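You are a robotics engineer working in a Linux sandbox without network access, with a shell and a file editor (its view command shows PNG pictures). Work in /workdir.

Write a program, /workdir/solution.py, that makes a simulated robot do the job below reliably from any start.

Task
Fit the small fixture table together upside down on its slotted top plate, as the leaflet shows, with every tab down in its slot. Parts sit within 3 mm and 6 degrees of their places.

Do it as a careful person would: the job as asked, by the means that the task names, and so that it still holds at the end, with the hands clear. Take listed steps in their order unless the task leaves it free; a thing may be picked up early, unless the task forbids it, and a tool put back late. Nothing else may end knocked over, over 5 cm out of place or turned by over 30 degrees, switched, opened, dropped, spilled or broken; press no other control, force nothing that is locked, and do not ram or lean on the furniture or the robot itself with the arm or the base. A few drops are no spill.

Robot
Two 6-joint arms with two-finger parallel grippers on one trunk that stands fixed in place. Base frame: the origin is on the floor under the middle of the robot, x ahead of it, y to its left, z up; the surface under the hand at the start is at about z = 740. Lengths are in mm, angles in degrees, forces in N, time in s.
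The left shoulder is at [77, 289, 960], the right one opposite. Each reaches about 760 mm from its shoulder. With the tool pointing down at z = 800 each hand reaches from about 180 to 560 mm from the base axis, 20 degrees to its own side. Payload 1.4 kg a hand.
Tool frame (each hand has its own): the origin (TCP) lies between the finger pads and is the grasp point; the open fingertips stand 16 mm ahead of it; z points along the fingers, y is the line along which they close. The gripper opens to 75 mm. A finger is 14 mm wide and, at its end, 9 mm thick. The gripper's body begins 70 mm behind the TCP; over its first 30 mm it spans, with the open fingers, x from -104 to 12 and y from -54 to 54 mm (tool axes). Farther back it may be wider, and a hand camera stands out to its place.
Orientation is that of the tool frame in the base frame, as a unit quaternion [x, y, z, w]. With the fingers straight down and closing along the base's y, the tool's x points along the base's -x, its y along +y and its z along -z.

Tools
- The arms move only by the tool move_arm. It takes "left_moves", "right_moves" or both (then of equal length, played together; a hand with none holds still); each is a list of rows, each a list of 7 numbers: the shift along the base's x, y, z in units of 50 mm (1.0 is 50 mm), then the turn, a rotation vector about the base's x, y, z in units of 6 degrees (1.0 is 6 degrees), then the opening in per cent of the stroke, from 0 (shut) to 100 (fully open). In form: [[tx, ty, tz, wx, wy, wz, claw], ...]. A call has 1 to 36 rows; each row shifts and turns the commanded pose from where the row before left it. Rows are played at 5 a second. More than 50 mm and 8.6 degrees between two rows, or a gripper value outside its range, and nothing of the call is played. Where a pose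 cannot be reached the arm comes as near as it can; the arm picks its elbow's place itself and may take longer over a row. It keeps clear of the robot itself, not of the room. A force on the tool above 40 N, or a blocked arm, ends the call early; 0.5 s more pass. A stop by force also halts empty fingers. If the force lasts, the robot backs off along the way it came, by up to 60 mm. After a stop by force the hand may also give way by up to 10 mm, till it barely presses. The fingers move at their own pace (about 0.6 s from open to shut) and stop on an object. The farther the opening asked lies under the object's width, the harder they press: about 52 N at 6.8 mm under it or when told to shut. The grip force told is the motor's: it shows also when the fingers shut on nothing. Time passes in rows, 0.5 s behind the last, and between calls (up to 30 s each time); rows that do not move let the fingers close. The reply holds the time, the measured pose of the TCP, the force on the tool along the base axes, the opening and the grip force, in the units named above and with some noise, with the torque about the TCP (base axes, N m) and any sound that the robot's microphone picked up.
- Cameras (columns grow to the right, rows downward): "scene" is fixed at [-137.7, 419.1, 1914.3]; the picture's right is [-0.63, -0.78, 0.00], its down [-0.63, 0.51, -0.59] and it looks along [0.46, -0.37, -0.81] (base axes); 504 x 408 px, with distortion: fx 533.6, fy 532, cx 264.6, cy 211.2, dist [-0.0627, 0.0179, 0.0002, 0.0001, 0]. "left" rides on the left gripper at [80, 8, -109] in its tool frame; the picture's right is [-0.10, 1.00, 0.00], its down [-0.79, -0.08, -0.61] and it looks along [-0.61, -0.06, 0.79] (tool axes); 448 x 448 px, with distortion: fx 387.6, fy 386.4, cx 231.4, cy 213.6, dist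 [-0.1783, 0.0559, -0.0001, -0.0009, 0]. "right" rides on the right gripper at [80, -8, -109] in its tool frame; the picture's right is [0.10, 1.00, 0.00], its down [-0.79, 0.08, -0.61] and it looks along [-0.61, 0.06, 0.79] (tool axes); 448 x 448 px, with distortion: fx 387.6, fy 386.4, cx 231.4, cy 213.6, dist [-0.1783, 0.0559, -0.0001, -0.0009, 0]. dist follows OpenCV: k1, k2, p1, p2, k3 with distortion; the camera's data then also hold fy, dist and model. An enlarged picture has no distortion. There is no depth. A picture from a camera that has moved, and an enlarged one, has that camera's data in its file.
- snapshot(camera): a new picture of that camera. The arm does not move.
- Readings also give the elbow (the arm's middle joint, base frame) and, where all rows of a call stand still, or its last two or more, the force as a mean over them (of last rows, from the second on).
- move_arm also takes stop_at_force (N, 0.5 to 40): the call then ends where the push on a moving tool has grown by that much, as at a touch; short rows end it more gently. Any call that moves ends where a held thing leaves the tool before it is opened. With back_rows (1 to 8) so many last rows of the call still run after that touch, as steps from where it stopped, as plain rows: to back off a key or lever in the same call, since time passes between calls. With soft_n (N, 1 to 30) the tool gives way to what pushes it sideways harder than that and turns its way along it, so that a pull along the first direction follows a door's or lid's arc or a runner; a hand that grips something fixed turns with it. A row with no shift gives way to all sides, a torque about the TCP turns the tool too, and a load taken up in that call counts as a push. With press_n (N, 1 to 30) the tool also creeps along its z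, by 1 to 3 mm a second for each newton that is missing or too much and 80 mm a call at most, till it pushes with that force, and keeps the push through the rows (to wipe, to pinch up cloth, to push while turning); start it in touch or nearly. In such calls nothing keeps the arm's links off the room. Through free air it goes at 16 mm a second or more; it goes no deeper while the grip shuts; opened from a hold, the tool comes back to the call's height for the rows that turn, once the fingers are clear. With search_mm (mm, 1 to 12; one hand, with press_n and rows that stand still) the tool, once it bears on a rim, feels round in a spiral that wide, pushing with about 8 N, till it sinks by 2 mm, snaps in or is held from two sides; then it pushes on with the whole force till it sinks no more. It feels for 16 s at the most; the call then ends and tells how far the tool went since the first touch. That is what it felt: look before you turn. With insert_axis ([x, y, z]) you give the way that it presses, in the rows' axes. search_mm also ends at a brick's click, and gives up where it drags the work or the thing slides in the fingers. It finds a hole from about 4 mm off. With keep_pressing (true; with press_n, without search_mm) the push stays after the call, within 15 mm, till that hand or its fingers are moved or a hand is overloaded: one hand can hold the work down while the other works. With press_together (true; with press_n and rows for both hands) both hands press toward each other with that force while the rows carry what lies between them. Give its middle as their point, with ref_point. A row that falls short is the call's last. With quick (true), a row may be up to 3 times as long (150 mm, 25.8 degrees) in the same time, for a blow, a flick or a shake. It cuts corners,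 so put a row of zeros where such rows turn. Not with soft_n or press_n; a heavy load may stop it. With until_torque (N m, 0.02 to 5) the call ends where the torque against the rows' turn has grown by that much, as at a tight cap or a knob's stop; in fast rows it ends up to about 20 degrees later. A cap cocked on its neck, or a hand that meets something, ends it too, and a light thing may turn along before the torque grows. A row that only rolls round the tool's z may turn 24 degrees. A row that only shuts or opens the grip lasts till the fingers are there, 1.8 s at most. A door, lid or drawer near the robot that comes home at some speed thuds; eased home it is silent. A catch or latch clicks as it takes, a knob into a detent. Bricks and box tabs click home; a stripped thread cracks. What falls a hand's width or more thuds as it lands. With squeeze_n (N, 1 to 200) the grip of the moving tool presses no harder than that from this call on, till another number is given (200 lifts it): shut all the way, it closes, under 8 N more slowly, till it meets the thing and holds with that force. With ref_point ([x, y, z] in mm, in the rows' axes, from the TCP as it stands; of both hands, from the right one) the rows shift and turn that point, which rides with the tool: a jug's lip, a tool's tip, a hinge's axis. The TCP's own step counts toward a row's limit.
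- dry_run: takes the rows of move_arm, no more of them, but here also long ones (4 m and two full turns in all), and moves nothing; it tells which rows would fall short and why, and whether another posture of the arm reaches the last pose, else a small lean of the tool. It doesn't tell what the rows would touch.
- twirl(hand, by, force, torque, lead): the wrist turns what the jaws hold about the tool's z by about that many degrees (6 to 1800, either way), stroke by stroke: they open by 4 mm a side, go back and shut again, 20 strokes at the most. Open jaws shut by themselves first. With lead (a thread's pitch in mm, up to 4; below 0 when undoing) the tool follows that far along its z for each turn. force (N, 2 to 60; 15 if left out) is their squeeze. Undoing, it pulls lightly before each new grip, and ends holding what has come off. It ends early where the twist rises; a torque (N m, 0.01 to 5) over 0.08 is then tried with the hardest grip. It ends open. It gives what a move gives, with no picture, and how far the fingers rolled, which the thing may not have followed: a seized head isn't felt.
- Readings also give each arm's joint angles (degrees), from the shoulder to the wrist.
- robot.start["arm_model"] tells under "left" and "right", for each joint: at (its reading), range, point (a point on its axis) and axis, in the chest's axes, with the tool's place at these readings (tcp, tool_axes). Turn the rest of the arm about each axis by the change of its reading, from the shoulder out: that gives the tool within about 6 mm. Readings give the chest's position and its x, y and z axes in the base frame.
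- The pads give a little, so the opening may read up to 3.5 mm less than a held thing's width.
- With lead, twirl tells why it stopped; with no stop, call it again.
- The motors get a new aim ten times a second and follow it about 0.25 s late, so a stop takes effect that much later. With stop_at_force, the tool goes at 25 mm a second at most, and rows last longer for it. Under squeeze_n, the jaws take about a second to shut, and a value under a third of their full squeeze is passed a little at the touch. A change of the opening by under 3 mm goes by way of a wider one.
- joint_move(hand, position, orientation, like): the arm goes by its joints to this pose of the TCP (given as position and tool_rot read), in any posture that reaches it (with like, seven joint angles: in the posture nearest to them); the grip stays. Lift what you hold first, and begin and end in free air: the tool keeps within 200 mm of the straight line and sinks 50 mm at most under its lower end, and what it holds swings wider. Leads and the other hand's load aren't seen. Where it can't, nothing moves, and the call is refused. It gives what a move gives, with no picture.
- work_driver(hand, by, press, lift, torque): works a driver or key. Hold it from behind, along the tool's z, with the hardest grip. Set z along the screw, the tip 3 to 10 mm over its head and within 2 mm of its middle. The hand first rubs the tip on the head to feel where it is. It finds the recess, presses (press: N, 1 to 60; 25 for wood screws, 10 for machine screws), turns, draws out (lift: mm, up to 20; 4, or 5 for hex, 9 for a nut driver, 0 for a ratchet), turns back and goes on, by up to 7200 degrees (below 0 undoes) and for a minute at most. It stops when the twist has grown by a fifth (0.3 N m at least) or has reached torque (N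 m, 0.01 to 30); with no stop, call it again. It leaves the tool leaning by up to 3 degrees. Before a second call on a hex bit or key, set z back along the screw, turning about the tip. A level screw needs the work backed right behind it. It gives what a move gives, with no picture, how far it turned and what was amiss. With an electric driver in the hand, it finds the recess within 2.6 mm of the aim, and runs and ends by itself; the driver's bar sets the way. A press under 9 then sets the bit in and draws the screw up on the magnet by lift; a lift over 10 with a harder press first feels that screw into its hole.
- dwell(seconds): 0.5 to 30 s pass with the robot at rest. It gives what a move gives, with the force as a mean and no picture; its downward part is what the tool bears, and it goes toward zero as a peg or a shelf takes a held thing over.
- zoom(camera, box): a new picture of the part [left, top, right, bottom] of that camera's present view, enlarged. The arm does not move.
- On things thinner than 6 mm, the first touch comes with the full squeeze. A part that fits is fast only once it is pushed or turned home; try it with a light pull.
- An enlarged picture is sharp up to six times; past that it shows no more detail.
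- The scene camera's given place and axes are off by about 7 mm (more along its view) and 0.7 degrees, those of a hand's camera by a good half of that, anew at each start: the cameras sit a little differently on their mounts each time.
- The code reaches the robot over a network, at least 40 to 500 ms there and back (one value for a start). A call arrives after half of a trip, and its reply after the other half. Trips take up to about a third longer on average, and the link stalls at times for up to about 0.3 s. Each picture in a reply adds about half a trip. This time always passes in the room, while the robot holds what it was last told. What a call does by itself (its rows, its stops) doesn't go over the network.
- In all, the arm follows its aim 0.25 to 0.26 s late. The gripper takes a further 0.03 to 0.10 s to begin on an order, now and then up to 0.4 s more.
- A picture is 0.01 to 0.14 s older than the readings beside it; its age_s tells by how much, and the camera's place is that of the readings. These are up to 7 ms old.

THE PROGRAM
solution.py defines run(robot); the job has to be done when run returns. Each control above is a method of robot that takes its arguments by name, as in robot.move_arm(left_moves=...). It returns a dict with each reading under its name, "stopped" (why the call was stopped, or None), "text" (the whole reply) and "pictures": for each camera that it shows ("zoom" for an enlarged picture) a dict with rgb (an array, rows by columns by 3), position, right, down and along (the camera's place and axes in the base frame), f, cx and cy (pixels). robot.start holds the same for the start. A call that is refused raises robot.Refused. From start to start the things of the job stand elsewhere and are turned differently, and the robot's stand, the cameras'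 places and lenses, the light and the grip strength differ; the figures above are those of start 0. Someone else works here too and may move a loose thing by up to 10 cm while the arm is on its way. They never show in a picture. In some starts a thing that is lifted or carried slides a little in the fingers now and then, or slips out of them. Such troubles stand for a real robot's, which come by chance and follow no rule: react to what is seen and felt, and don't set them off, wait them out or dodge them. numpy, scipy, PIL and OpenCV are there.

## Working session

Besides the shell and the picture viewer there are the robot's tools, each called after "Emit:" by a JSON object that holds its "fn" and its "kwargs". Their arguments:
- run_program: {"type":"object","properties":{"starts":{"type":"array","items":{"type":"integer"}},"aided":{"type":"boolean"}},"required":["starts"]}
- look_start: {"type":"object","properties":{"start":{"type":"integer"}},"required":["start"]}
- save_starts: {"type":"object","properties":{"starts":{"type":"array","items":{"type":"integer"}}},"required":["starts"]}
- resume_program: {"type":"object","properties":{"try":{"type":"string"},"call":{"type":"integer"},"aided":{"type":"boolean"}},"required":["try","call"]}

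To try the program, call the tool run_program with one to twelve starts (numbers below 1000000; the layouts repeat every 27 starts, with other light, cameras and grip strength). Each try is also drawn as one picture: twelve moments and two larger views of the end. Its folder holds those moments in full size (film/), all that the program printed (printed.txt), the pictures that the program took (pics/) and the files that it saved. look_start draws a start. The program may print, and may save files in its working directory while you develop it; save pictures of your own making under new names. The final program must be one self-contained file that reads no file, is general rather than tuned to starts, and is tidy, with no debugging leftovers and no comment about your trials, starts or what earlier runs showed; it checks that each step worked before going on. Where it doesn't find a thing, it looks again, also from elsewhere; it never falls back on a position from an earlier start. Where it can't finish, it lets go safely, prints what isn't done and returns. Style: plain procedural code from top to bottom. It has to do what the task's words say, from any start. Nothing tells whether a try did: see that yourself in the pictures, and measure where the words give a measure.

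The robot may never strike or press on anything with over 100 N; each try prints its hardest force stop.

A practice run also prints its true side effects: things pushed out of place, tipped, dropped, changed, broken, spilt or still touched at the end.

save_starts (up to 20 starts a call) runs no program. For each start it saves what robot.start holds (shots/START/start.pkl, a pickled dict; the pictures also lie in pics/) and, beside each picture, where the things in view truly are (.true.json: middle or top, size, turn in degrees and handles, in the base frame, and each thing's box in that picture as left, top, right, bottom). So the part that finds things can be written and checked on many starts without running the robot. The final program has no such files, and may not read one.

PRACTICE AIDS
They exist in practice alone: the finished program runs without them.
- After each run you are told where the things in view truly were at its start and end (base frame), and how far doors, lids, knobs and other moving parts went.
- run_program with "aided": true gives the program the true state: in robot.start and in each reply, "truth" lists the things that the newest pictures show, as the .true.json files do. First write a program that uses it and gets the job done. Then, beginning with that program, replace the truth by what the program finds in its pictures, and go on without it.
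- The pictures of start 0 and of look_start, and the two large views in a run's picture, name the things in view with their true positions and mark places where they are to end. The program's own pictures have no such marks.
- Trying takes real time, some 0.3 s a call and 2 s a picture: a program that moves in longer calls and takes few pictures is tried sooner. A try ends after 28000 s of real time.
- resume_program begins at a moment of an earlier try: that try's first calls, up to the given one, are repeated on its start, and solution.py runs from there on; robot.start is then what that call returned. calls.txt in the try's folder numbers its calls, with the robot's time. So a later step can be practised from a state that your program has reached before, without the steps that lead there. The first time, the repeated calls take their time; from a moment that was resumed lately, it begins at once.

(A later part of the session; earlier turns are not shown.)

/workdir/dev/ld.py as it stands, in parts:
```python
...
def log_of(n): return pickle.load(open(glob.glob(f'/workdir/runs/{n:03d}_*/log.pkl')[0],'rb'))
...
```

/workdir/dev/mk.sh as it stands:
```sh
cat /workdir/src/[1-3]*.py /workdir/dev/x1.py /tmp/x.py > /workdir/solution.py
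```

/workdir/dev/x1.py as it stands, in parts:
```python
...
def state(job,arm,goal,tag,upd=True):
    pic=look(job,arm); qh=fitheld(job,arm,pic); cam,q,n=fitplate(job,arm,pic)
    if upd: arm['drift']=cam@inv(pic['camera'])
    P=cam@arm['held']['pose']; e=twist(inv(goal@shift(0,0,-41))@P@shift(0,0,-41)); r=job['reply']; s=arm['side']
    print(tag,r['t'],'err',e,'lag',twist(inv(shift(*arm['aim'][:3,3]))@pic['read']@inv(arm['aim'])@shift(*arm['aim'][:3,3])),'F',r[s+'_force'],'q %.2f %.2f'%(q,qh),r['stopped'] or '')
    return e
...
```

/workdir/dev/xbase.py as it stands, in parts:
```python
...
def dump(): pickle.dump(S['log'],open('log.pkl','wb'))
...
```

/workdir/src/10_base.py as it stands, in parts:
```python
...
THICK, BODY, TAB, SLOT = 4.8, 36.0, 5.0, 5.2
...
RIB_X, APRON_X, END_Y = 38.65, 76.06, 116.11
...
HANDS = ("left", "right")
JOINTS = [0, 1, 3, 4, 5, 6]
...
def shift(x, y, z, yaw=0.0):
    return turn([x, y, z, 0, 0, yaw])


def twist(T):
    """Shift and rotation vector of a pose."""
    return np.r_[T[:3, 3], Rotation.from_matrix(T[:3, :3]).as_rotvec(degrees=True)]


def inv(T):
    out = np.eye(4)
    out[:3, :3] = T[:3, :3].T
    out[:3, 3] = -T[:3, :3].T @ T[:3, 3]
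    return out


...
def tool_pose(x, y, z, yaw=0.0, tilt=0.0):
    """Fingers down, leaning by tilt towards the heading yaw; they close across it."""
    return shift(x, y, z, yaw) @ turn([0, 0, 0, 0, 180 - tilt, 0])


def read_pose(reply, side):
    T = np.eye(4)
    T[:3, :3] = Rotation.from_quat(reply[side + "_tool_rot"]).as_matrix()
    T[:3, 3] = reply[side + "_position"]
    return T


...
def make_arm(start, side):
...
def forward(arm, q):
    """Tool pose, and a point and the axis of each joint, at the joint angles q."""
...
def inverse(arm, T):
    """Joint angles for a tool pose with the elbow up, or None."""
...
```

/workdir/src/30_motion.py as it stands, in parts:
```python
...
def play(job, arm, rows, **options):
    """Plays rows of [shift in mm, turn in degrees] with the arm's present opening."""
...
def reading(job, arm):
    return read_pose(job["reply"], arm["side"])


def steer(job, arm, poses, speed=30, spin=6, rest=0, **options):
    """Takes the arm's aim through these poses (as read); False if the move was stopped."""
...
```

Emit:
{"fn": "run_program", "kwargs": {"starts": [20]}}

```text
start 20: the program ran to its end; ended at 74 s after 37 calls; force stops 0; side effects: none; picture: runs/009_start20/film.png
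truly, at the start (base frame, mm): long rib middle [454.0, 307.0, 767.0], turned 0.0 degrees; long rib middle [454.0, 261.0, 767.0], turned 0.0 degrees; cross rib middle [494.0, -125.0, 767.0], turned 0.0 degrees; cross rib middle [494.0, -165.0, 767.0], turned 0.0 degrees; cross rib middle [494.0, -205.0, 767.0], turned 0.0 degrees; cross rib middle [494.0, -245.0, 767.0], turned 0.0 degrees; long apron middle [454.0, 399.0, 767.0], turned 0.0 degrees; long apron middle [454.0, 353.0, 767.0], turned 0.0 degrees; short apron middle [494.0, -285.0, 767.0], turned 0.0 degrees; short apron middle [494.0, -325.0, 767.0], turned 0.0 degrees; square leg middle [348.0, -172.0, 785.0], turned 145.0 degrees; square leg middle [341.0, -262.0, 785.0], turned -42.0 degrees; square leg middle [311.0, -26.0, 785.0], turned 113.0 degrees; square leg middle [273.0, -322.0, 785.0], turned -93.0 degrees; slotted top plate middle [439.0, 60.0, 743.0], turned -90.0 degrees; drive roll middle [359.0, -575.0, 746.0], turned -90.0 degrees
truly, at the end (base frame, mm): long rib middle [454.0, 307.0, 767.0], turned 0.0 degrees; long rib middle [400.0, 60.0, 761.0], turned -90.0 degrees; cross rib middle [494.0, -125.0, 767.0], turned 0.0 degrees; cross rib middle [494.0, -165.0, 767.0], turned 0.0 degrees; cross rib middle [494.0, -205.0, 767.0], turned 0.0 degrees; cross rib middle [494.0, -245.0, 767.0], turned 0.0 degrees; long apron middle [454.0, 399.0, 767.0], turned 0.0 degrees; long apron middle [454.0, 353.0, 767.0], turned 0.0 degrees; short apron middle [494.0, -285.0, 767.0], turned 0.0 degrees; short apron middle [494.0, -325.0, 767.0], turned 0.0 degrees; square leg middle [348.0, -172.0, 785.0], turned 145.0 degrees; square leg middle [341.0, -262.0, 785.0], turned -42.0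 degrees; square leg middle [311.0, -26.0, 785.0], turned 113.0 degrees; square leg middle [273.0, -322.0, 785.0], turned -93.0 degrees; slotted top plate middle [439.0, 60.0, 743.0], turned -90.0 degrees; drive roll middle [359.0, -575.0, 746.0], turned -90.0 degrees
left 0.9878048780487805 324 [ 0.23  0.92 -1.56  3.43  1.07 -3.3  -1.01 -0.15  0.04 -0.08 10.94 -1.66 -0.58  0.46 -0.17 -0.01  1.75 -0.7   1.3   0.04 -0.06 -0.06]
picked [453.1  263.24 787.95  -0.    -0.09  -0.19] in tool [ 0.37  0.24  2.67 -0.2   0.36  0.12]
hover 33.6 err [ 0.32 -3.46 16.64 -0.66 -0.37  0.22] lag [-4.41 -1.73 -1.55 -0.31  0.74  0.06] F [0.4, 1.0, -2.3] q 0.97 1.00 
hover 35.7 err [ 1.21 -5.36 16.24 -0.61 -0.03 -0.04] lag [-5.22 -0.53 -3.31  0.04  0.77 -0.05] F [-6.1, 5.3, -2.0] q 0.98 1.00 
low 38.0 err [ 1.42 -5.38 16.   -0.57 -0.16 -0.01] lag [-4.87 -1.05 -4.   -0.05  0.62 -0.04] F [-0.8, 0.8, -2.8] q 0.97 1.00 
low 40.7 err [ 1.05 -6.06  5.7  -0.61 -0.3  -0.02] lag [-5.34 -0.92 -3.3  -0.22  0.57 -0.  ] F [-0.3, -0.2, -1.7] q 0.94 1.00 
low 42.9 err [ 0.95 -6.27  4.85 -0.65 -0.26 -0.06] lag [-5.75  0.17 -3.95 -0.21  0.71 -0.05] F [-0.9, 0.3, -2.8] q 0.97 1.00 
low 45.0 err [ 0.6  -6.76  4.1  -0.88 -0.2  -0.1 ] lag [-6.64 -0.28 -4.85 -0.08  0.9  -0.11] F [-1.8, 2.0, -2.5] q 0.96 1.00 
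low 47.2 err [ 0.76 -6.74  3.95 -0.89 -0.3  -0.09] lag [-6.55 -0.69 -4.86 -0.2   0.9  -0.18] F [-0.6, 1.0, -1.4] q 0.97 1.00 
pre 49.3 err [ 0.68 -5.78  3.91 -0.7  -0.22 -0.06] lag [-5.8  -0.85 -4.8  -0.17  0.71 -0.16] F [-0.6, 0.5, -2.6] q 0.96 1.00 
t: 67.9
left_position: [389.4, 45.6, 782.2]
left_tool_rot: [0.681, 0.73, 0.024, 0.061]
left_force: [ [('left_mean force', [-0.56, 0.3, 7.72]), ('right_mean force', [-0.06, -0.05, 0.03]), ("left joints allow a turn about the tool's z of", [70.0, -170.0]), ('the left tool went since the first touch', [1.0, -1.0, -1.0])]
searched 67.9 err [ 0.54 -0.47  3.02  5.83  1.01  0.26] lag [-6.65 -5.2  -8.16  0.65 -5.54  0.44] F [3.7, -1.9, 9.1] q 0.99 1.00 
rest 69.8 err [ 0.68 -0.49  2.64  5.98  1.    0.3 ] lag [-6.65 -5.2  -8.16  0.66 -5.54  0.44] F [2.5, -2.6, 11.4] q 0.99 1.00
```

```bash
cd /workdir; cat runs/009*/calls.txt | head -30 | tr '\n' ';'; cat >> dev/x1.py <<'E'
def load(robot,f):
    job,A=pickle.load(open(f,'rb')); job.update(robot=robot,reply=robot.start); return job,A
def jl(job,arm,tag):
    r=job['reply']; s=arm['side']; T=reading(job,arm); q=np.array(r[s+'_joint angles'])[JOINTS]; qa=inverse(arm,arm['aim'])
    print('%-8s'%tag,r['t'],'lag',T[:3,3]-arm['aim'][:3,3],'dq',q-qa,'F',r.get(s+'_mean force',r[s+'_force']),r['stopped'] or '')
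E
cat > /tmp/x.py <<'E'
def run(robot):
    job,A=load(robot,'/workdir/runs/009_start20/state.pkl'); arm=A['left']
    print(list(robot.start.keys())[-6:])
    goal=job['plate']@shift(-RIB_X,0,BODY,-90)
    jl(job,arm,'start')
    Z=[np.zeros(6)]
    steer(job,arm,[shift(0,0,30)@arm['aim']],rest=2); jl(job,arm,'up')
    for i in range(4): job['reply']=robot.dwell(seconds=1); jl(job,arm,'dwell')
    for i in range(5): play(job,arm,Z*5); jl(job,arm,'zero')
    for d in ((5,0,0),(0,5,0),(0,0,5),(-5,0,0),(0,0,-5)):
        steer(job,arm,[shift(*d)@arm['aim']]); jl(job,arm,str(d))
        for i in range(3): play(job,arm,Z*3); jl(job,arm,'zero')
    steer(job,arm,[shift(0,0,50)@arm['aim'],arm['aim']],rest=2); jl(job,arm,'updown')
    for i in range(3): play(job,arm,Z*10); jl(job,arm,'zero')
E
sh dev/mk.sh
```

```text
1 1.9 s move_arm;2 2.2 s snapshot;3 7.3 s move_arm;4 7.6 s snapshot;5 12.9 s move_arm;6 13.1 s snapshot;7 16.9 s move_arm;8 19.3 s move_arm;9 19.6 s snapshot;10 22.4 s move_arm;11 24.2 s move_arm;12 24.5 s snapshot;13 27.3 s move_arm;14 31.2 s move_arm;15 33.6 s move_arm;16 33.8 s snapshot;17 35.7 s move_arm;18 36.1 s snapshot;19 38.0 s move_arm;20 38.2 s snapshot;21 40.7 s move_arm;22 41.0 s snapshot;23 42.9 s move_arm;24 43.2 s snapshot;25 45.0 s move_arm;26 45.3 s snapshot;27 47.2 s move_arm;28 47.5 s snapshot;29 49.3 s move_arm;30 49.6 s snapshot;
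```

Emit:
{"fn": "resume_program", "kwargs": {"try": "runs/009_start20", "call": 29}}

```text
start 20: the program ran to its end; ended at 102 s after 34 calls; force stops 0; side effects: ft rib1 is still touched; picture: runs/010_start20/film.png
truly, at the start (base frame, mm): long rib middle [454.0, 307.0, 767.0], turned 0.0 degrees; long rib middle [454.0, 261.0, 767.0], turned 0.0 degrees; cross rib middle [494.0, -125.0, 767.0], turned 0.0 degrees; cross rib middle [494.0, -165.0, 767.0], turned 0.0 degrees; cross rib middle [494.0, -205.0, 767.0], turned 0.0 degrees; cross rib middle [494.0, -245.0, 767.0], turned 0.0 degrees; long apron middle [454.0, 399.0, 767.0], turned 0.0 degrees; long apron middle [454.0, 353.0, 767.0], turned 0.0 degrees; short apron middle [494.0, -285.0, 767.0], turned 0.0 degrees; short apron middle [494.0, -325.0, 767.0], turned 0.0 degrees; square leg middle [348.0, -172.0, 785.0], turned 145.0 degrees; square leg middle [341.0, -262.0, 785.0], turned -42.0 degrees; square leg middle [311.0, -26.0, 785.0], turned 113.0 degrees; square leg middle [273.0, -322.0, 785.0], turned -93.0 degrees; slotted top plate middle [439.0, 60.0, 743.0], turned -90.0 degrees; drive roll middle [359.0, -575.0, 746.0], turned -90.0 degrees
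truly, at the end (base frame, mm): long rib middle [454.0, 307.0, 767.0], turned 0.0 degrees; long rib middle [398.0, 64.0, 797.0], turned -90.0 degrees; cross rib middle [494.0, -125.0, 767.0], turned 0.0 degrees; cross rib middle [494.0, -165.0, 767.0], turned 0.0 degrees; cross rib middle [494.0, -205.0, 767.0], turned 0.0 degrees; cross rib middle [494.0, -245.0, 767.0], turned 0.0 degrees; long apron middle [454.0, 399.0, 767.0], turned 0.0 degrees; long apron middle [454.0, 353.0, 767.0], turned 0.0 degrees; short apron middle [494.0, -285.0, 767.0], turned 0.0 degrees; short apron middle [494.0, -325.0, 767.0], turned 0.0 degrees; square leg middle [348.0, -172.0, 785.0], turned 145.0 degrees; square leg middle [341.0, -262.0, 785.0], turned -42.0 degrees; square leg middle [311.0, -26.0, 785.0], turned 113.0 degrees; square leg middle [273.0, -322.0, 785.0], turned -93.0 degrees; slotted top plate middle [439.0, 60.0, 743.0], turned -90.0 degrees; drive roll middle [359.0, -575.0, 746.0], turned -90.0 degrees
0.4, -0.23, -3.65] 
(5, 0, 0) 66.5 lag [-5.63  0.36 -7.17] dq [ 0.12  0.12  1.5  -1.08 -0.72  0.16] F [-6.1, 4.5, -2.5] 
zero     68.0 lag [-5.63  0.26 -6.77] dq [ 0.12  0.02  1.5  -1.08 -0.72  0.16] F [-1.62, 0.93, -3.06] 
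zero     69.3 lag [-5.63  0.26 -6.77] dq [ 0.12  0.02  1.5  -1.08 -0.72  0.16] F [-1.51, 0.79, -2.84] 
zero     70.7 lag [-5.63  0.26 -6.77] dq [ 0.12  0.02  1.5  -1.08 -0.72  0.16] F [-1.56, 1.0, -2.97] 
(0, 5, 0) 71.7 lag [-5.23  0.76 -8.87] dq [ 0.02  0.71  0.97 -0.66 -0.69  0.16] F [1.4, -2.1, -3.2] 
zero     73.1 lag [-5.43  0.96 -9.07] dq [ 0.02  0.71  0.97 -0.56 -0.69  0.16] F [0.45, -0.69, -3.01] 
zero     74.5 lag [-5.43  0.96 -8.97] dq [ 0.02  0.71  0.97 -0.56 -0.69  0.16] F [0.63, -0.77, -3.36] 
zero     75.8 lag [-5.43  0.96 -8.97] dq [ 0.02  0.71  0.97 -0.56 -0.69  0.16] F [0.66, -0.94, -3.34] 
(0, 0, 5) 76.9 lag [ -6.73   2.06 -12.47] dq [ 0.02  1.03  1.25 -0.86 -0.69  0.16] F [-1.3, 1.0, -3.8] 
zero     78.3 lag [ -6.53   1.96 -12.37] dq [ 0.02  1.03  1.25 -0.86 -0.69  0.16] F [-0.17, 0.08, -4.05] 
zero     79.8 lag [ -6.53   1.86 -12.37] dq [ 0.02  1.03  1.25 -0.86 -0.69  0.16] F [0.0, 0.01, -3.93] 
zero     81.2 lag [ -6.43   1.86 -12.27] dq [ 0.02  1.03  1.25 -0.86 -0.69  0.16] F [-0.13, -0.11, -3.89] 
(-5, 0, 0) 82.2 lag [ -3.63   1.36 -11.17] dq [-0.1   1.27  0.48 -0.52 -0.72 -0.16] F [2.4, -2.5, -3.0] 
zero     83.6 lag [ -3.73   1.56 -11.17] dq [-0.1   1.27  0.48 -0.52 -0.72 -0.16] F [2.03, -1.54, -3.58] 
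zero     85.0 lag [ -3.73   1.56 -11.17] dq [-0.1   1.27  0.48 -0.52 -0.72 -0.16] F [1.97, -1.35, -3.48] 
zero     86.4 lag [ -3.73   1.56 -11.17] dq [-0.1   1.27  0.58 -0.52 -0.72 -0.16] F [2.16, -1.11, -3.31] 
(0, 0, -5) 87.4 lag [-4.03  1.86 -8.37] dq [-0.1   0.85  0.5  -0.22 -0.72 -0.16] F [0.4, 0.3, -1.9] 
zero     88.8 lag [-4.13  1.86 -8.17] dq [-0.1   0.85  0.5  -0.22 -0.72 -0.16] F [1.14, -1.0, -3.06] 
zero     90.2 lag [-4.13  1.86 -8.17] dq [-0.1   0.85  0.6  -0.22 -0.72 -0.16] F [1.13, -0.63, -2.88] 
zero     91.5 lag [-4.23  1.86 -8.17] dq [-0.1   0.85  0.6  -0.22 -0.72 -0.16] F [1.11, -0.73, -2.7] 
updown   93.5 lag [-1.63 -0.14 -5.27] dq [-0.1   0.65 -0.   -0.22 -0.72 -0.16] F [-0.23, 0.31, -1.39] 
zero     96.3 lag [-1.73 -0.14 -5.37] dq [-0.1   0.75 -0.   -0.22 -0.72 -0.16] F [0.2, 0.14, -2.34] 
zero     99.1 lag [-1.83 -0.04 -5.47] dq [-0.1   0.75  0.1  -0.22 -0.72 -0.16] F [-0.05, 0.07, -2.16] 
zero     101.9 lag [-1.83 -0.04 -5.57] dq [-0.1   0.75  0.1  -0.22 -0.72 -0.16] F [0.1, 0.23, -2.28]
```

```bash
cd /workdir; head -12 runs/010*/printed.txt
```

```text
['right_elbow', "left joints allow a turn about the tool's z of", 'chest position', 'chest axes', 'pictures', 'arm_model']
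start    47.9 lag [-3.93 -0.54 -4.77] dq [ 0.1   0.35  0.5  -0.4  -0.85  0.14] F [-2.78, 2.54, -2.44] 
up       49.3 lag [ -7.03   2.96 -12.37] dq [ 0.    0.96  1.41 -0.83 -0.85  0.04] F [-0.08, 0.42, -4.83] 
dwell    51.1 lag [ -6.93   2.86 -12.27] dq [ 0.    0.96  1.41 -0.83 -0.85  0.04] F [0.15, -0.04, -4.0] 
dwell    52.9 lag [ -6.93   2.86 -12.17] dq [ 0.    0.96  1.41 -0.83 -0.85  0.04] F [0.26, 0.01, -4.05] 
dwell    54.7 lag [ -6.83   2.76 -12.07] dq [ 0.    0.96  1.41 -0.83 -0.85  0.04] F [0.11, -0.3, -3.8] 
dwell    56.5 lag [ -6.73   2.76 -11.97] dq [ 0.    0.86  1.41 -0.83 -0.85  0.04] F [0.26, -0.25, -3.85] 
zero     58.3 lag [ -6.73   2.66 -11.87] dq [ 0.    0.86  1.31 -0.83 -0.75  0.04] F [0.23, -0.4, -3.99] 
zero     60.1 lag [ -6.63   2.66 -11.87] dq [ 0.    0.86  1.31 -0.83 -0.75  0.04] F [0.3, -0.04, -3.78] 
zero     62.0 lag [ -6.63   2.66 -11.77] dq [ 0.    0.86  1.31 -0.83 -0.75  0.04] F [0.2, -0.28, -4.04] 
zero     63.7 lag [ -6.53   2.66 -11.67] dq [ 0.    0.86  1.31 -0.83 -0.75  0.04] F [0.33, -0.18, -3.97] 
zero     65.5 lag [ -6.53   2.66 -11.57] dq [ 0.    0.86  1.31 -0.83 -0.75  0.04] F [0.4, -0.23, -3.65] 
```

```bash
cd /workdir; cat > /tmp/x.py <<'E'
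def run(robot):
    job=dict(robot=robot,reply=robot.start); A={h:make_arm(robot.start,h) for h in HANDS}; D=[]
    Z=[np.zeros(6)]
    def both(qs,n,rest):
        rows={}
        for h in HANDS:
            a=A[h]; T=forward(a,qs[h])[0]; st=np.r_[T[:3,3]-a['aim'][:3,3],twist(T@inv(a['aim']))[3:]]/n/[50,50,50,6,6,6]; a['aim']=T
            rows[h+'_moves']=[[*map(float,st),100.]]*n+[[0,0,0,0,0,0,100.]]*rest
        r=job['reply']=robot.move_arm(**rows)
        for h in HANDS: D.append(dict(h=h,qc=qs[h].copy(),q=np.array(r[h+'_joint angles'])[JOINTS],T=read_pose(r,h),F=r.get(h+'_mean force'),M=r[h+'_ft_torque']))
    q0={h:inverse(A[h],tool_pose(400,s*220,930,0,10)) for h,s in zip(HANDS,(1,-1))}
    both(q0,12,2)
    for amp,n in ((3,4),(-3,8),(3,8),(2,3),(1,3),(0,3),(-1,3),(-2,3),(-1.5,1),(-1,1),(-.5,1),(0,1),(.5,1),(1,1),(1.5,1),(-3,2),(3,2),(0,1)):
        both({h:q0[h]+amp for h in HANDS},n,3)
    pickle.dump((A,D),open('log.pkl','wb'))
E
sh dev/mk.sh
```

```text
(no output)
```

Emit:
{"fn": "run_program", "kwargs": {"starts": [20,1,2,3]}}

```text
start 20: the program crashed; ended at 35 s after 18 calls; force stops 0; side effects: none; picture: runs/011_start20/film.png
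truly, at the start (base frame, mm): long rib middle [454.0, 307.0, 767.0], turned 0.0 degrees; long rib middle [454.0, 261.0, 767.0], turned 0.0 degrees; cross rib middle [494.0, -125.0, 767.0], turned 0.0 degrees; cross rib middle [494.0, -165.0, 767.0], turned 0.0 degrees; cross rib middle [494.0, -205.0, 767.0], turned 0.0 degrees; cross rib middle [494.0, -245.0, 767.0], turned 0.0 degrees; long apron middle [454.0, 399.0, 767.0], turned 0.0 degrees; long apron middle [454.0, 353.0, 767.0], turned 0.0 degrees; short apron middle [494.0, -285.0, 767.0], turned 0.0 degrees; short apron middle [494.0, -325.0, 767.0], turned 0.0 degrees; square leg middle [348.0, -172.0, 785.0], turned 145.0 degrees; square leg middle [341.0, -262.0, 785.0], turned -42.0 degrees; square leg middle [311.0, -26.0, 785.0], turned 113.0 degrees; square leg middle [273.0, -322.0, 785.0], turned -93.0 degrees; slotted top plate middle [439.0, 60.0, 743.0], turned -90.0 degrees; drive roll middle [359.0, -575.0, 746.0], turned -90.0 degrees
truly, at the end (base frame, mm): long rib middle [454.0, 307.0, 767.0], turned 0.0 degrees; long rib middle [454.0, 261.0, 767.0], turned 0.0 degrees; cross rib middle [494.0, -125.0, 767.0], turned 0.0 degrees; cross rib middle [494.0, -165.0, 767.0], turned 0.0 degrees; cross rib middle [494.0, -205.0, 767.0], turned 0.0 degrees; cross rib middle [494.0, -245.0, 767.0], turned 0.0 degrees; long apron middle [454.0, 399.0, 767.0], turned 0.0 degrees; long apron middle [454.0, 353.0, 767.0], turned 0.0 degrees; short apron middle [494.0, -285.0, 767.0], turned 0.0 degrees; short apron middle [494.0, -325.0, 767.0], turned 0.0 degrees; square leg middle [348.0, -172.0, 785.0], turned 145.0 degrees; square leg middle [341.0, -262.0, 785.0], turned -42.0 degrees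; square leg middle [311.0, -26.0, 785.0], turned 113.0 degrees; square leg middle [273.0, -322.0, 785.0], turned -93.0 degrees; slotted top plate middle [439.0, 60.0, 743.0], turned -90.0 degrees; leaflet middle [768.0, 156.0, 873.0], turned -88.0 degrees
Traceback (most recent call last):
  File "solution.py", line 531, in run
    both({h:q0[h]+amp for h in HANDS},n,3)
    ~~~~^^^^^^^^^^^^^^^^^^^^^^^^^^^^^^^^^^
  File "solution.py", line 526, in both
    r=job['reply']=robot.move_arm(**rows)
                   ~~~~~~~~~~~~~~^^^^^^^^
Refused: row 1 steps farther than a row can; nothing moved

start 1: the program crashed; ended at 32 s after 18 calls; force stops 0; side effects: none; picture: runs/011_start1/film.png
truly, at the start (base frame, mm): long rib middle [454.0, 407.0, 767.0], turned 0.0 degrees; long rib middle [454.0, 361.0, 767.0], turned 0.0 degrees; cross rib middle [494.0, -25.0, 767.0], turned 0.0 degrees; cross rib middle [494.0, -65.0, 767.0], turned 0.0 degrees; cross rib middle [494.0, -105.0, 767.0], turned 0.0 degrees; cross rib middle [494.0, -145.0, 767.0], turned 0.0 degrees; long apron middle [454.0, 499.0, 767.0], turned 0.0 degrees; long apron middle [454.0, 453.0, 767.0], turned 0.0 degrees; short apron middle [494.0, -185.0, 767.0], turned 0.0 degrees; short apron middle [494.0, -225.0, 767.0], turned 0.0 degrees; square leg middle [313.0, 68.0, 785.0], turned -120.0 degrees; square leg middle [371.0, -157.0, 785.0], turned 38.0 degrees; square leg middle [333.0, -47.0, 785.0], turned 112.0 degrees; square leg middle [283.0, -262.0, 785.0], turned -108.0 degrees; drive roll middle [359.0, -475.0, 746.0], turned -90.0 degrees; drive roll middle [359.0, -555.0, 746.0], turned -90.0 degrees
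truly, at the end (base frame, mm): long rib middle [454.0, 407.0, 767.0], turned 0.0 degrees; long rib middle [454.0, 361.0, 767.0], turned 0.0 degrees; cross rib middle [494.0, -25.0, 767.0], turned 0.0 degrees; cross rib middle [494.0, -65.0, 767.0], turned 0.0 degrees; cross rib middle [494.0, -105.0, 767.0], turned 0.0 degrees; cross rib middle [494.0, -145.0, 767.0], turned 0.0 degrees; long apron middle [454.0, 499.0, 767.0], turned 0.0 degrees; long apron middle [454.0, 453.0, 767.0], turned 0.0 degrees; short apron middle [494.0, -185.0, 767.0], turned 0.0 degrees; short apron middle [494.0, -225.0, 767.0], turned 0.0 degrees; square leg middle [313.0, 68.0, 785.0], turned -120.0 degrees; square leg middle [371.0, -157.0, 785.0], turned 38.0 degrees; square leg middle [333.0, -47.0, 785.0], turned 112.0 degrees; square leg middle [283.0, -262.0, 785.0], turned -108.0 degrees; slotted top plate middle [439.0, 160.0, 743.0], turned -90.0 degrees; leaflet middle [712.0, 271.0, 873.0], turned -82.0 degrees
Traceback (most recent call last):
  File "solution.py", line 531, in run
    both({h:q0[h]+amp for h in HANDS},n,3)
    ~~~~^^^^^^^^^^^^^^^^^^^^^^^^^^^^^^^^^^
  File "solution.py", line 526, in both
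    r=job['reply']=robot.move_arm(**rows)
                   ~~~~~~~~~~~~~~^^^^^^^^
Refused: row 1 steps farther than a row can; nothing moved

start 2: the program crashed; ended at 31 s after 18 calls; force stops 0; side effects: none; picture: runs/011_start2/film.png
truly, at the start (base frame, mm): long rib middle [404.0, 307.0, 767.0], turned 0.0 degrees; long rib middle [404.0, 261.0, 767.0], turned 0.0 degrees; cross rib middle [444.0, -125.0, 767.0], turned 0.0 degrees; cross rib middle [444.0, -165.0, 767.0], turned 0.0 degrees; cross rib middle [444.0, -205.0, 767.0], turned 0.0 degrees; cross rib middle [444.0, -245.0, 767.0], turned 0.0 degrees; long apron middle [404.0, 399.0, 767.0], turned 0.0 degrees; long apron middle [404.0, 353.0, 767.0], turned 0.0 degrees; short apron middle [444.0, -285.0, 767.0], turned 0.0 degrees; short apron middle [444.0, -325.0, 767.0], turned 0.0 degrees; square leg middle [350.0, -408.0, 785.0], turned -42.0 degrees; square leg middle [296.0, -135.0, 785.0], turned -79.0 degrees; square leg middle [243.0, -203.0, 785.0], turned -157.0 degrees; square leg middle [320.0, -349.0, 785.0], turned 165.0 degrees; drive roll middle [309.0, -575.0, 746.0], turned -90.0 degrees; pressure arm middle [396.0, -600.0, 754.0], turned -86.0 degrees
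truly, at the end (base frame, mm): long rib middle [404.0, 307.0, 767.0], turned 0.0 degrees; long rib middle [404.0, 261.0, 767.0], turned 0.0 degrees; cross rib middle [444.0, -125.0, 767.0], turned 0.0 degrees; cross rib middle [444.0, -165.0, 767.0], turned 0.0 degrees; cross rib middle [444.0, -205.0, 767.0], turned 0.0 degrees; cross rib middle [444.0, -245.0, 767.0], turned 0.0 degrees; long apron middle [404.0, 399.0, 767.0], turned 0.0 degrees; long apron middle [404.0, 353.0, 767.0], turned 0.0 degrees; short apron middle [444.0, -285.0, 767.0], turned 0.0 degrees; short apron middle [444.0, -325.0, 767.0], turned 0.0 degrees; square leg middle [350.0, -408.0, 785.0], turned -42.0 degrees; square leg middle [296.0, -135.0, 785.0], turned -79.0 degrees; square leg middle [243.0, -203.0, 785.0], turned -157.0 degrees; square leg middle [320.0, -349.0, 785.0], turned 165.0 degrees; slotted top plate middle [389.0, 60.0, 743.0], turned -90.0 degrees; leaflet middle [655.0, -21.0, 873.0], turned -91.0 degrees
Traceback (most recent call last):
  File "solution.py", line 531, in run
    both({h:q0[h]+amp for h in HANDS},n,3)
    ~~~~^^^^^^^^^^^^^^^^^^^^^^^^^^^^^^^^^^
  File "solution.py", line 526, in both
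    r=job['reply']=robot.move_arm(**rows)
                   ~~~~~~~~~~~~~~^^^^^^^^
Refused: row 1 steps farther than a row can; nothing moved

start 3: the program crashed; ended at 32 s after 18 calls; force stops 0; side effects: none; picture: runs/011_start3/film.png
truly, at the start (base frame, mm): long rib middle [454.0, 357.0, 767.0], turned 0.0 degrees; long rib middle [454.0, 311.0, 767.0], turned 0.0 degrees; cross rib middle [494.0, -75.0, 767.0], turned 0.0 degrees; cross rib middle [494.0, -115.0, 767.0], turned 0.0 degrees; cross rib middle [494.0, -155.0, 767.0], turned 0.0 degrees; cross rib middle [494.0, -195.0, 767.0], turned 0.0 degrees; long apron middle [454.0, 449.0, 767.0], turned 0.0 degrees; long apron middle [454.0, 403.0, 767.0], turned 0.0 degrees; short apron middle [494.0, -235.0, 767.0], turned 0.0 degrees; short apron middle [494.0, -275.0, 767.0], turned 0.0 degrees; square leg middle [369.0, -117.0, 785.0], turned 4.0 degrees; square leg middle [307.0, 100.0, 785.0], turned -69.0 degrees; square leg middle [289.0, 41.0, 785.0], turned -138.0 degrees; square leg middle [368.0, -62.0, 785.0], turned 28.0 degrees; drive roll middle [359.0, -525.0, 746.0], turned -90.0 degrees; slotted top plate middle [439.0, 110.0, 743.0], turned -90.0 degrees
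truly, at the end (base frame, mm): long rib middle [454.0, 357.0, 767.0], turned 0.0 degrees; long rib middle [454.0, 311.0, 767.0], turned 0.0 degrees; cross rib middle [494.0, -75.0, 767.0], turned 0.0 degrees; cross rib middle [494.0, -115.0, 767.0], turned 0.0 degrees; cross rib middle [494.0, -155.0, 767.0], turned 0.0 degrees; cross rib middle [494.0, -195.0, 767.0], turned 0.0 degrees; long apron middle [454.0, 449.0, 767.0], turned 0.0 degrees; long apron middle [454.0, 403.0, 767.0], turned 0.0 degrees; short apron middle [494.0, -235.0, 767.0], turned 0.0 degrees; short apron middle [494.0, -275.0, 767.0], turned 0.0 degrees; square leg middle [369.0, -117.0, 785.0], turned 4.0 degrees; square leg middle [307.0, 100.0, 785.0], turned -69.0 degrees; square leg middle [289.0, 41.0, 785.0], turned -138.0 degrees; square leg middle [368.0, -62.0, 785.0], turned 28.0 degrees; slotted top plate middle [439.0, 110.0, 743.0], turned -90.0 degrees; leaflet middle [700.0, 181.0, 873.0], turned -88.0 degrees
Traceback (most recent call last):
  File "solution.py", line 531, in run
    both({h:q0[h]+amp for h in HANDS},n,3)
    ~~~~^^^^^^^^^^^^^^^^^^^^^^^^^^^^^^^^^^
  File "solution.py", line 526, in both
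    r=job['reply']=robot.move_arm(**rows)
                   ~~~~~~~~~~~~~~^^^^^^^^
Refused: row 1 steps farther than a row can; nothing moved
```

```bash
cd /workdir; cat > /tmp/t.py <<'E'
exec(open('/workdir/dev/ld.py').read())
for n in (11,12,13,14):
    A,D=log_of(n)
    for h in HANDS:
        E=[d for d in D if d['h']==h]; a=A[h]
        dq=np.array([d['qc']-d['q'] for d in E]); tau=[]
        for d in E:
            T,p,w=forward(a,d['q']); tau.append((np.cross(w,(T[:3,3]-p)/1000)@d['F']+w@d['M']))
        tau=np.array(tau); K=(tau*np.radians(dq)).sum(0)/(np.radians(dq)**2).sum(0)
        print(n,h,'K',K,'band',(dq[[1,3,13,14,15]].mean(0)-dq[[2,6,7,8]].mean(0))/2,'mid',(dq[[1,3,13,14,15]].mean(0)+dq[[2,6,7,8]].mean(0))/2)
        if n==11 and h=='left': print(np.c_[[d['qc'][0]-E[0]['qc'][0] for d in E],dq,tau])
E
python3 /tmp/t.py
```

```text
Traceback (most recent call last):
  File "/tmp/t.py", line 3, in <module>
    A,D=log_of(n)
        ~~~~~~^^^
  File "<string>", line 6, in log_of
IndexError: list index out of range
```

```bash
cd /workdir && ls && cat src/10_base.py
```

```text
dev
pics
runs
shots
solution.py
src
start0
view
import itertools

import cv2
import numpy as np
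from scipy.ndimage import gaussian_filter1d, map_coordinates
from scipy.optimize import least_squares
from scipy.spatial.transform import Rotation

# ---------------------------------------------------------------- the kit (mm)
# Plate frame: origin in the middle of its upper face, y along its long side.
# Sheet frame: origin in the middle of the upper edge, x along the sheet, z up.
# Leg frame: origin in the middle of the upper rim.
BENCH = 740.0
PLATE = (170.0, 250.0, 6.0)
THICK, BODY, TAB, SLOT = 4.8, 36.0, 5.0, 5.2
LEG, LEG_HIGH, LEG_WALL = 32.0, 90.0, 2.5
RIB_X, APRON_X, END_Y = 38.65, 76.06, 116.11
CROSS_Y = (-78.67, -26.22, 26.22, 78.67)
CELL_X, CELL_Y, HOLE_Y, HOLE_R = 57.35, 97.39, 52.45, 8.05
SHEETS = {
    "long rib": dict(length=227.0, tab_at=HOLE_Y, tab=22.0, notches=CROSS_Y,
                     places=[(x, 0.0, 90.0) for x in (-RIB_X, RIB_X)]),
    "cross rib": dict(length=147.0, tab_at=CELL_X, tab=16.0, notches=(),
                      places=[(0.0, y, 0.0) for y in CROSS_Y]),
    "long apron": dict(length=227.0, tab_at=HOLE_Y, tab=30.0, notches=(),
                       places=[(x, 0.0, 90.0) for x in (-APRON_X, APRON_X)]),
    "short apron": dict(length=157.0, tab_at=24.05, tab=24.0, notches=(),
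                        places=[(0.0, y, 0.0) for y in (-END_Y, END_Y)]),
}
HOLES = np.array([(x, y) for x in (-CELL_X, 0, CELL_X) for y in (-HOLE_Y, 0, HOLE_Y)]
                 + [(0, -CELL_Y), (0, CELL_Y)])
HANDS = ("left", "right")
JOINTS = [0, 1, 3, 4, 5, 6]


# ---------------------------------------------------------------- poses
def turn(x):
    """Pose from a shift (mm) and a rotation vector (degrees)."""
    T = np.eye(4)
    T[:3, :3] = cv2.Rodrigues(np.radians(np.array(x[3:6], float)))[0]
    T[:3, 3] = x[:3]
    return T


def shift(x, y, z, yaw=0.0):
    return turn([x, y, z, 0, 0, yaw])


def twist(T):
    """Shift and rotation vector of a pose."""
    return np.r_[T[:3, 3], Rotation.from_matrix(T[:3, :3]).as_rotvec(degrees=True)]


def inv(T):
    out = np.eye(4)
    out[:3, :3] = T[:3, :3].T
    out[:3, 3] = -T[:3, :3].T @ T[:3, 3]
    return out


def carry(T, points):
    return np.asarray(points, float) @ T[:3, :3].T + T[:3, 3]


def yaw_of(T):
    return np.degrees(np.arctan2(T[1, 0], T[0, 0]))


def frame(axes, origin):
    T = np.eye(4)
    u, _, vt = np.linalg.svd(np.column_stack(axes))
    T[:3, :3] = u @ vt
    T[:3, 3] = origin
    return T


def tool_pose(x, y, z, yaw=0.0, tilt=0.0):
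    """Fingers down, leaning by tilt towards the heading yaw; they close across it."""
    return shift(x, y, z, yaw) @ turn([0, 0, 0, 0, 180 - tilt, 0])


def read_pose(reply, side):
    T = np.eye(4)
    T[:3, :3] = Rotation.from_quat(reply[side + "_tool_rot"]).as_matrix()
    T[:3, 3] = reply[side + "_position"]
    return T


def camera_pose(pic):
    return frame([pic["right"], pic["down"], pic["along"]], pic["position"])


# ---------------------------------------------------------------- arm model
def make_arm(start, side):
    model, chest = start["arm_model"][side], np.array(start["chest position"])
    axes = np.array(model["axis"])[JOINTS]
    pose = read_pose(start, side)
    return dict(side=side, at=np.array(model["at"])[JOINTS], range=np.array(model["range"])[JOINTS],
                points=np.array(model["point"])[JOINTS] + chest,
                axes=axes / np.linalg.norm(axes, axis=1)[:, None],
                home=frame(model["tool_axes"], model["tcp"] + chest),
                mount=inv(pose) @ camera_pose(start["pictures"][side]),
                aim=pose, claw=100.0, errors=np.zeros(len(ERROR_SPREAD)), drift=np.eye(4), sights=[], held=None)


def forward(arm, q):
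    """Tool pose, and a point and the axis of each joint, at the joint angles q."""
    M, points, axes = np.eye(4), [], []
    for p, w, angle in zip(arm["points"], arm["axes"], np.radians(q - arm["at"])):
        points.append(M[:3, :3] @ p + M[:3, 3])
        axes.append(M[:3, :3] @ w)
        E = np.eye(4)
        E[:3, :3] = cv2.Rodrigues(w * angle)[0]
        E[:3, 3] = p - E[:3, :3] @ p
        M = M @ E
    return M @ arm["home"], np.array(points), np.array(axes)


def inverse(arm, T):
    """Joint angles for a tool pose with the elbow up, or None."""
    wrist = carry(T, [-44, 0, -200]) - arm["points"][0]
    heading, sign = np.degrees(np.arctan2(wrist[1], wrist[0])), arm["axes"][0][2]
    roll = (heading - yaw_of(T)) % 360 - 180
    q = np.array([sign * heading, 45, 65, 65, 90, sign * np.clip(roll, -115, 115)])
    for _ in range(25):
        F, points, axes = forward(arm, q)
        miss = np.r_[T[:3, 3] - F[:3, 3], 200 * cv2.Rodrigues(T[:3, :3] @ F[:3, :3].T)[0][:, 0]]
        if np.abs(miss).max() < 0.02:
            return q
        J = np.vstack([np.cross(axes, F[:3, 3] - points).T, 200 * axes.T])
        step = np.degrees(np.linalg.solve(J.T @ J + 25 * np.eye(6), J.T @ miss))
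        q = q + step * min(1, 20 / np.abs(step).max())
        q[2] = max(q[2], 15)
    return None


# Unknown errors of an arm: joint zeros, give of the joints under load, place of the arm's base,
# seat of the camera. The numbers are how large each is expected to be (degrees and mm).
ERROR_SPREAD = np.r_[[2.5] * 6, [1.5] * 4, 5, 5, 3, 0.5, 0.5, 0.5, 2.5, 2.5, 2.5, 0.3, 0.3, 0.3]


def joint_load(arm, q, mass):
    T, points, axes = forward(arm, q)
    levers = [np.cross(carry(T, c) - points, [0, 0, -1]) for c in ([-44, 0, -120], [0, 0, 10])]
    return ((levers[0] + mass * levers[1]) * axes).sum(1)[1:5] / 400


def true_tool(arm, q, load, errors):
    give = np.r_[0, (errors[6:10] + [0.5, 2, 2, 0.5]) * load, 0]
    base = shift(*arm["points"][0])
    return base @ turn(errors[10:16]) @ inv(base) @ forward(arm, q + errors[:6] + give)[0]


def true_mount(arm, errors=None):
    return arm["mount"] @ turn((arm["errors"] if errors is None else errors)[16:22])


def held_mass(arm):
    return arm["held"]["mass"] if arm["held"] else 0.0


def to_true(arm, T):
    """Where the tool truly is when it is read at T."""
    q = inverse(arm, T)
    return T if q is None else true_tool(arm, q, joint_load(arm, q, held_mass(arm)), arm["errors"])


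def to_read(arm, T):
    """What the arm has to read for the tool to be truly at T."""
    guess = T
    for _ in range(3):
        guess = guess @ inv(to_true(arm, guess)) @ T
    return guess


def slack(arm, T):
    """Degrees that the tightest joint has left at the true pose T; negative out of reach."""
    q = inverse(arm, T)
    if q is None:
        return -99.0
    q = 2 * q - (q + arm["errors"][:6])
    low = np.maximum(arm["range"][:, 0], [-180, -180, 20, -180, -180, -180])
    return min((q - low).min(), (arm["range"][:, 1] - q).min())
```

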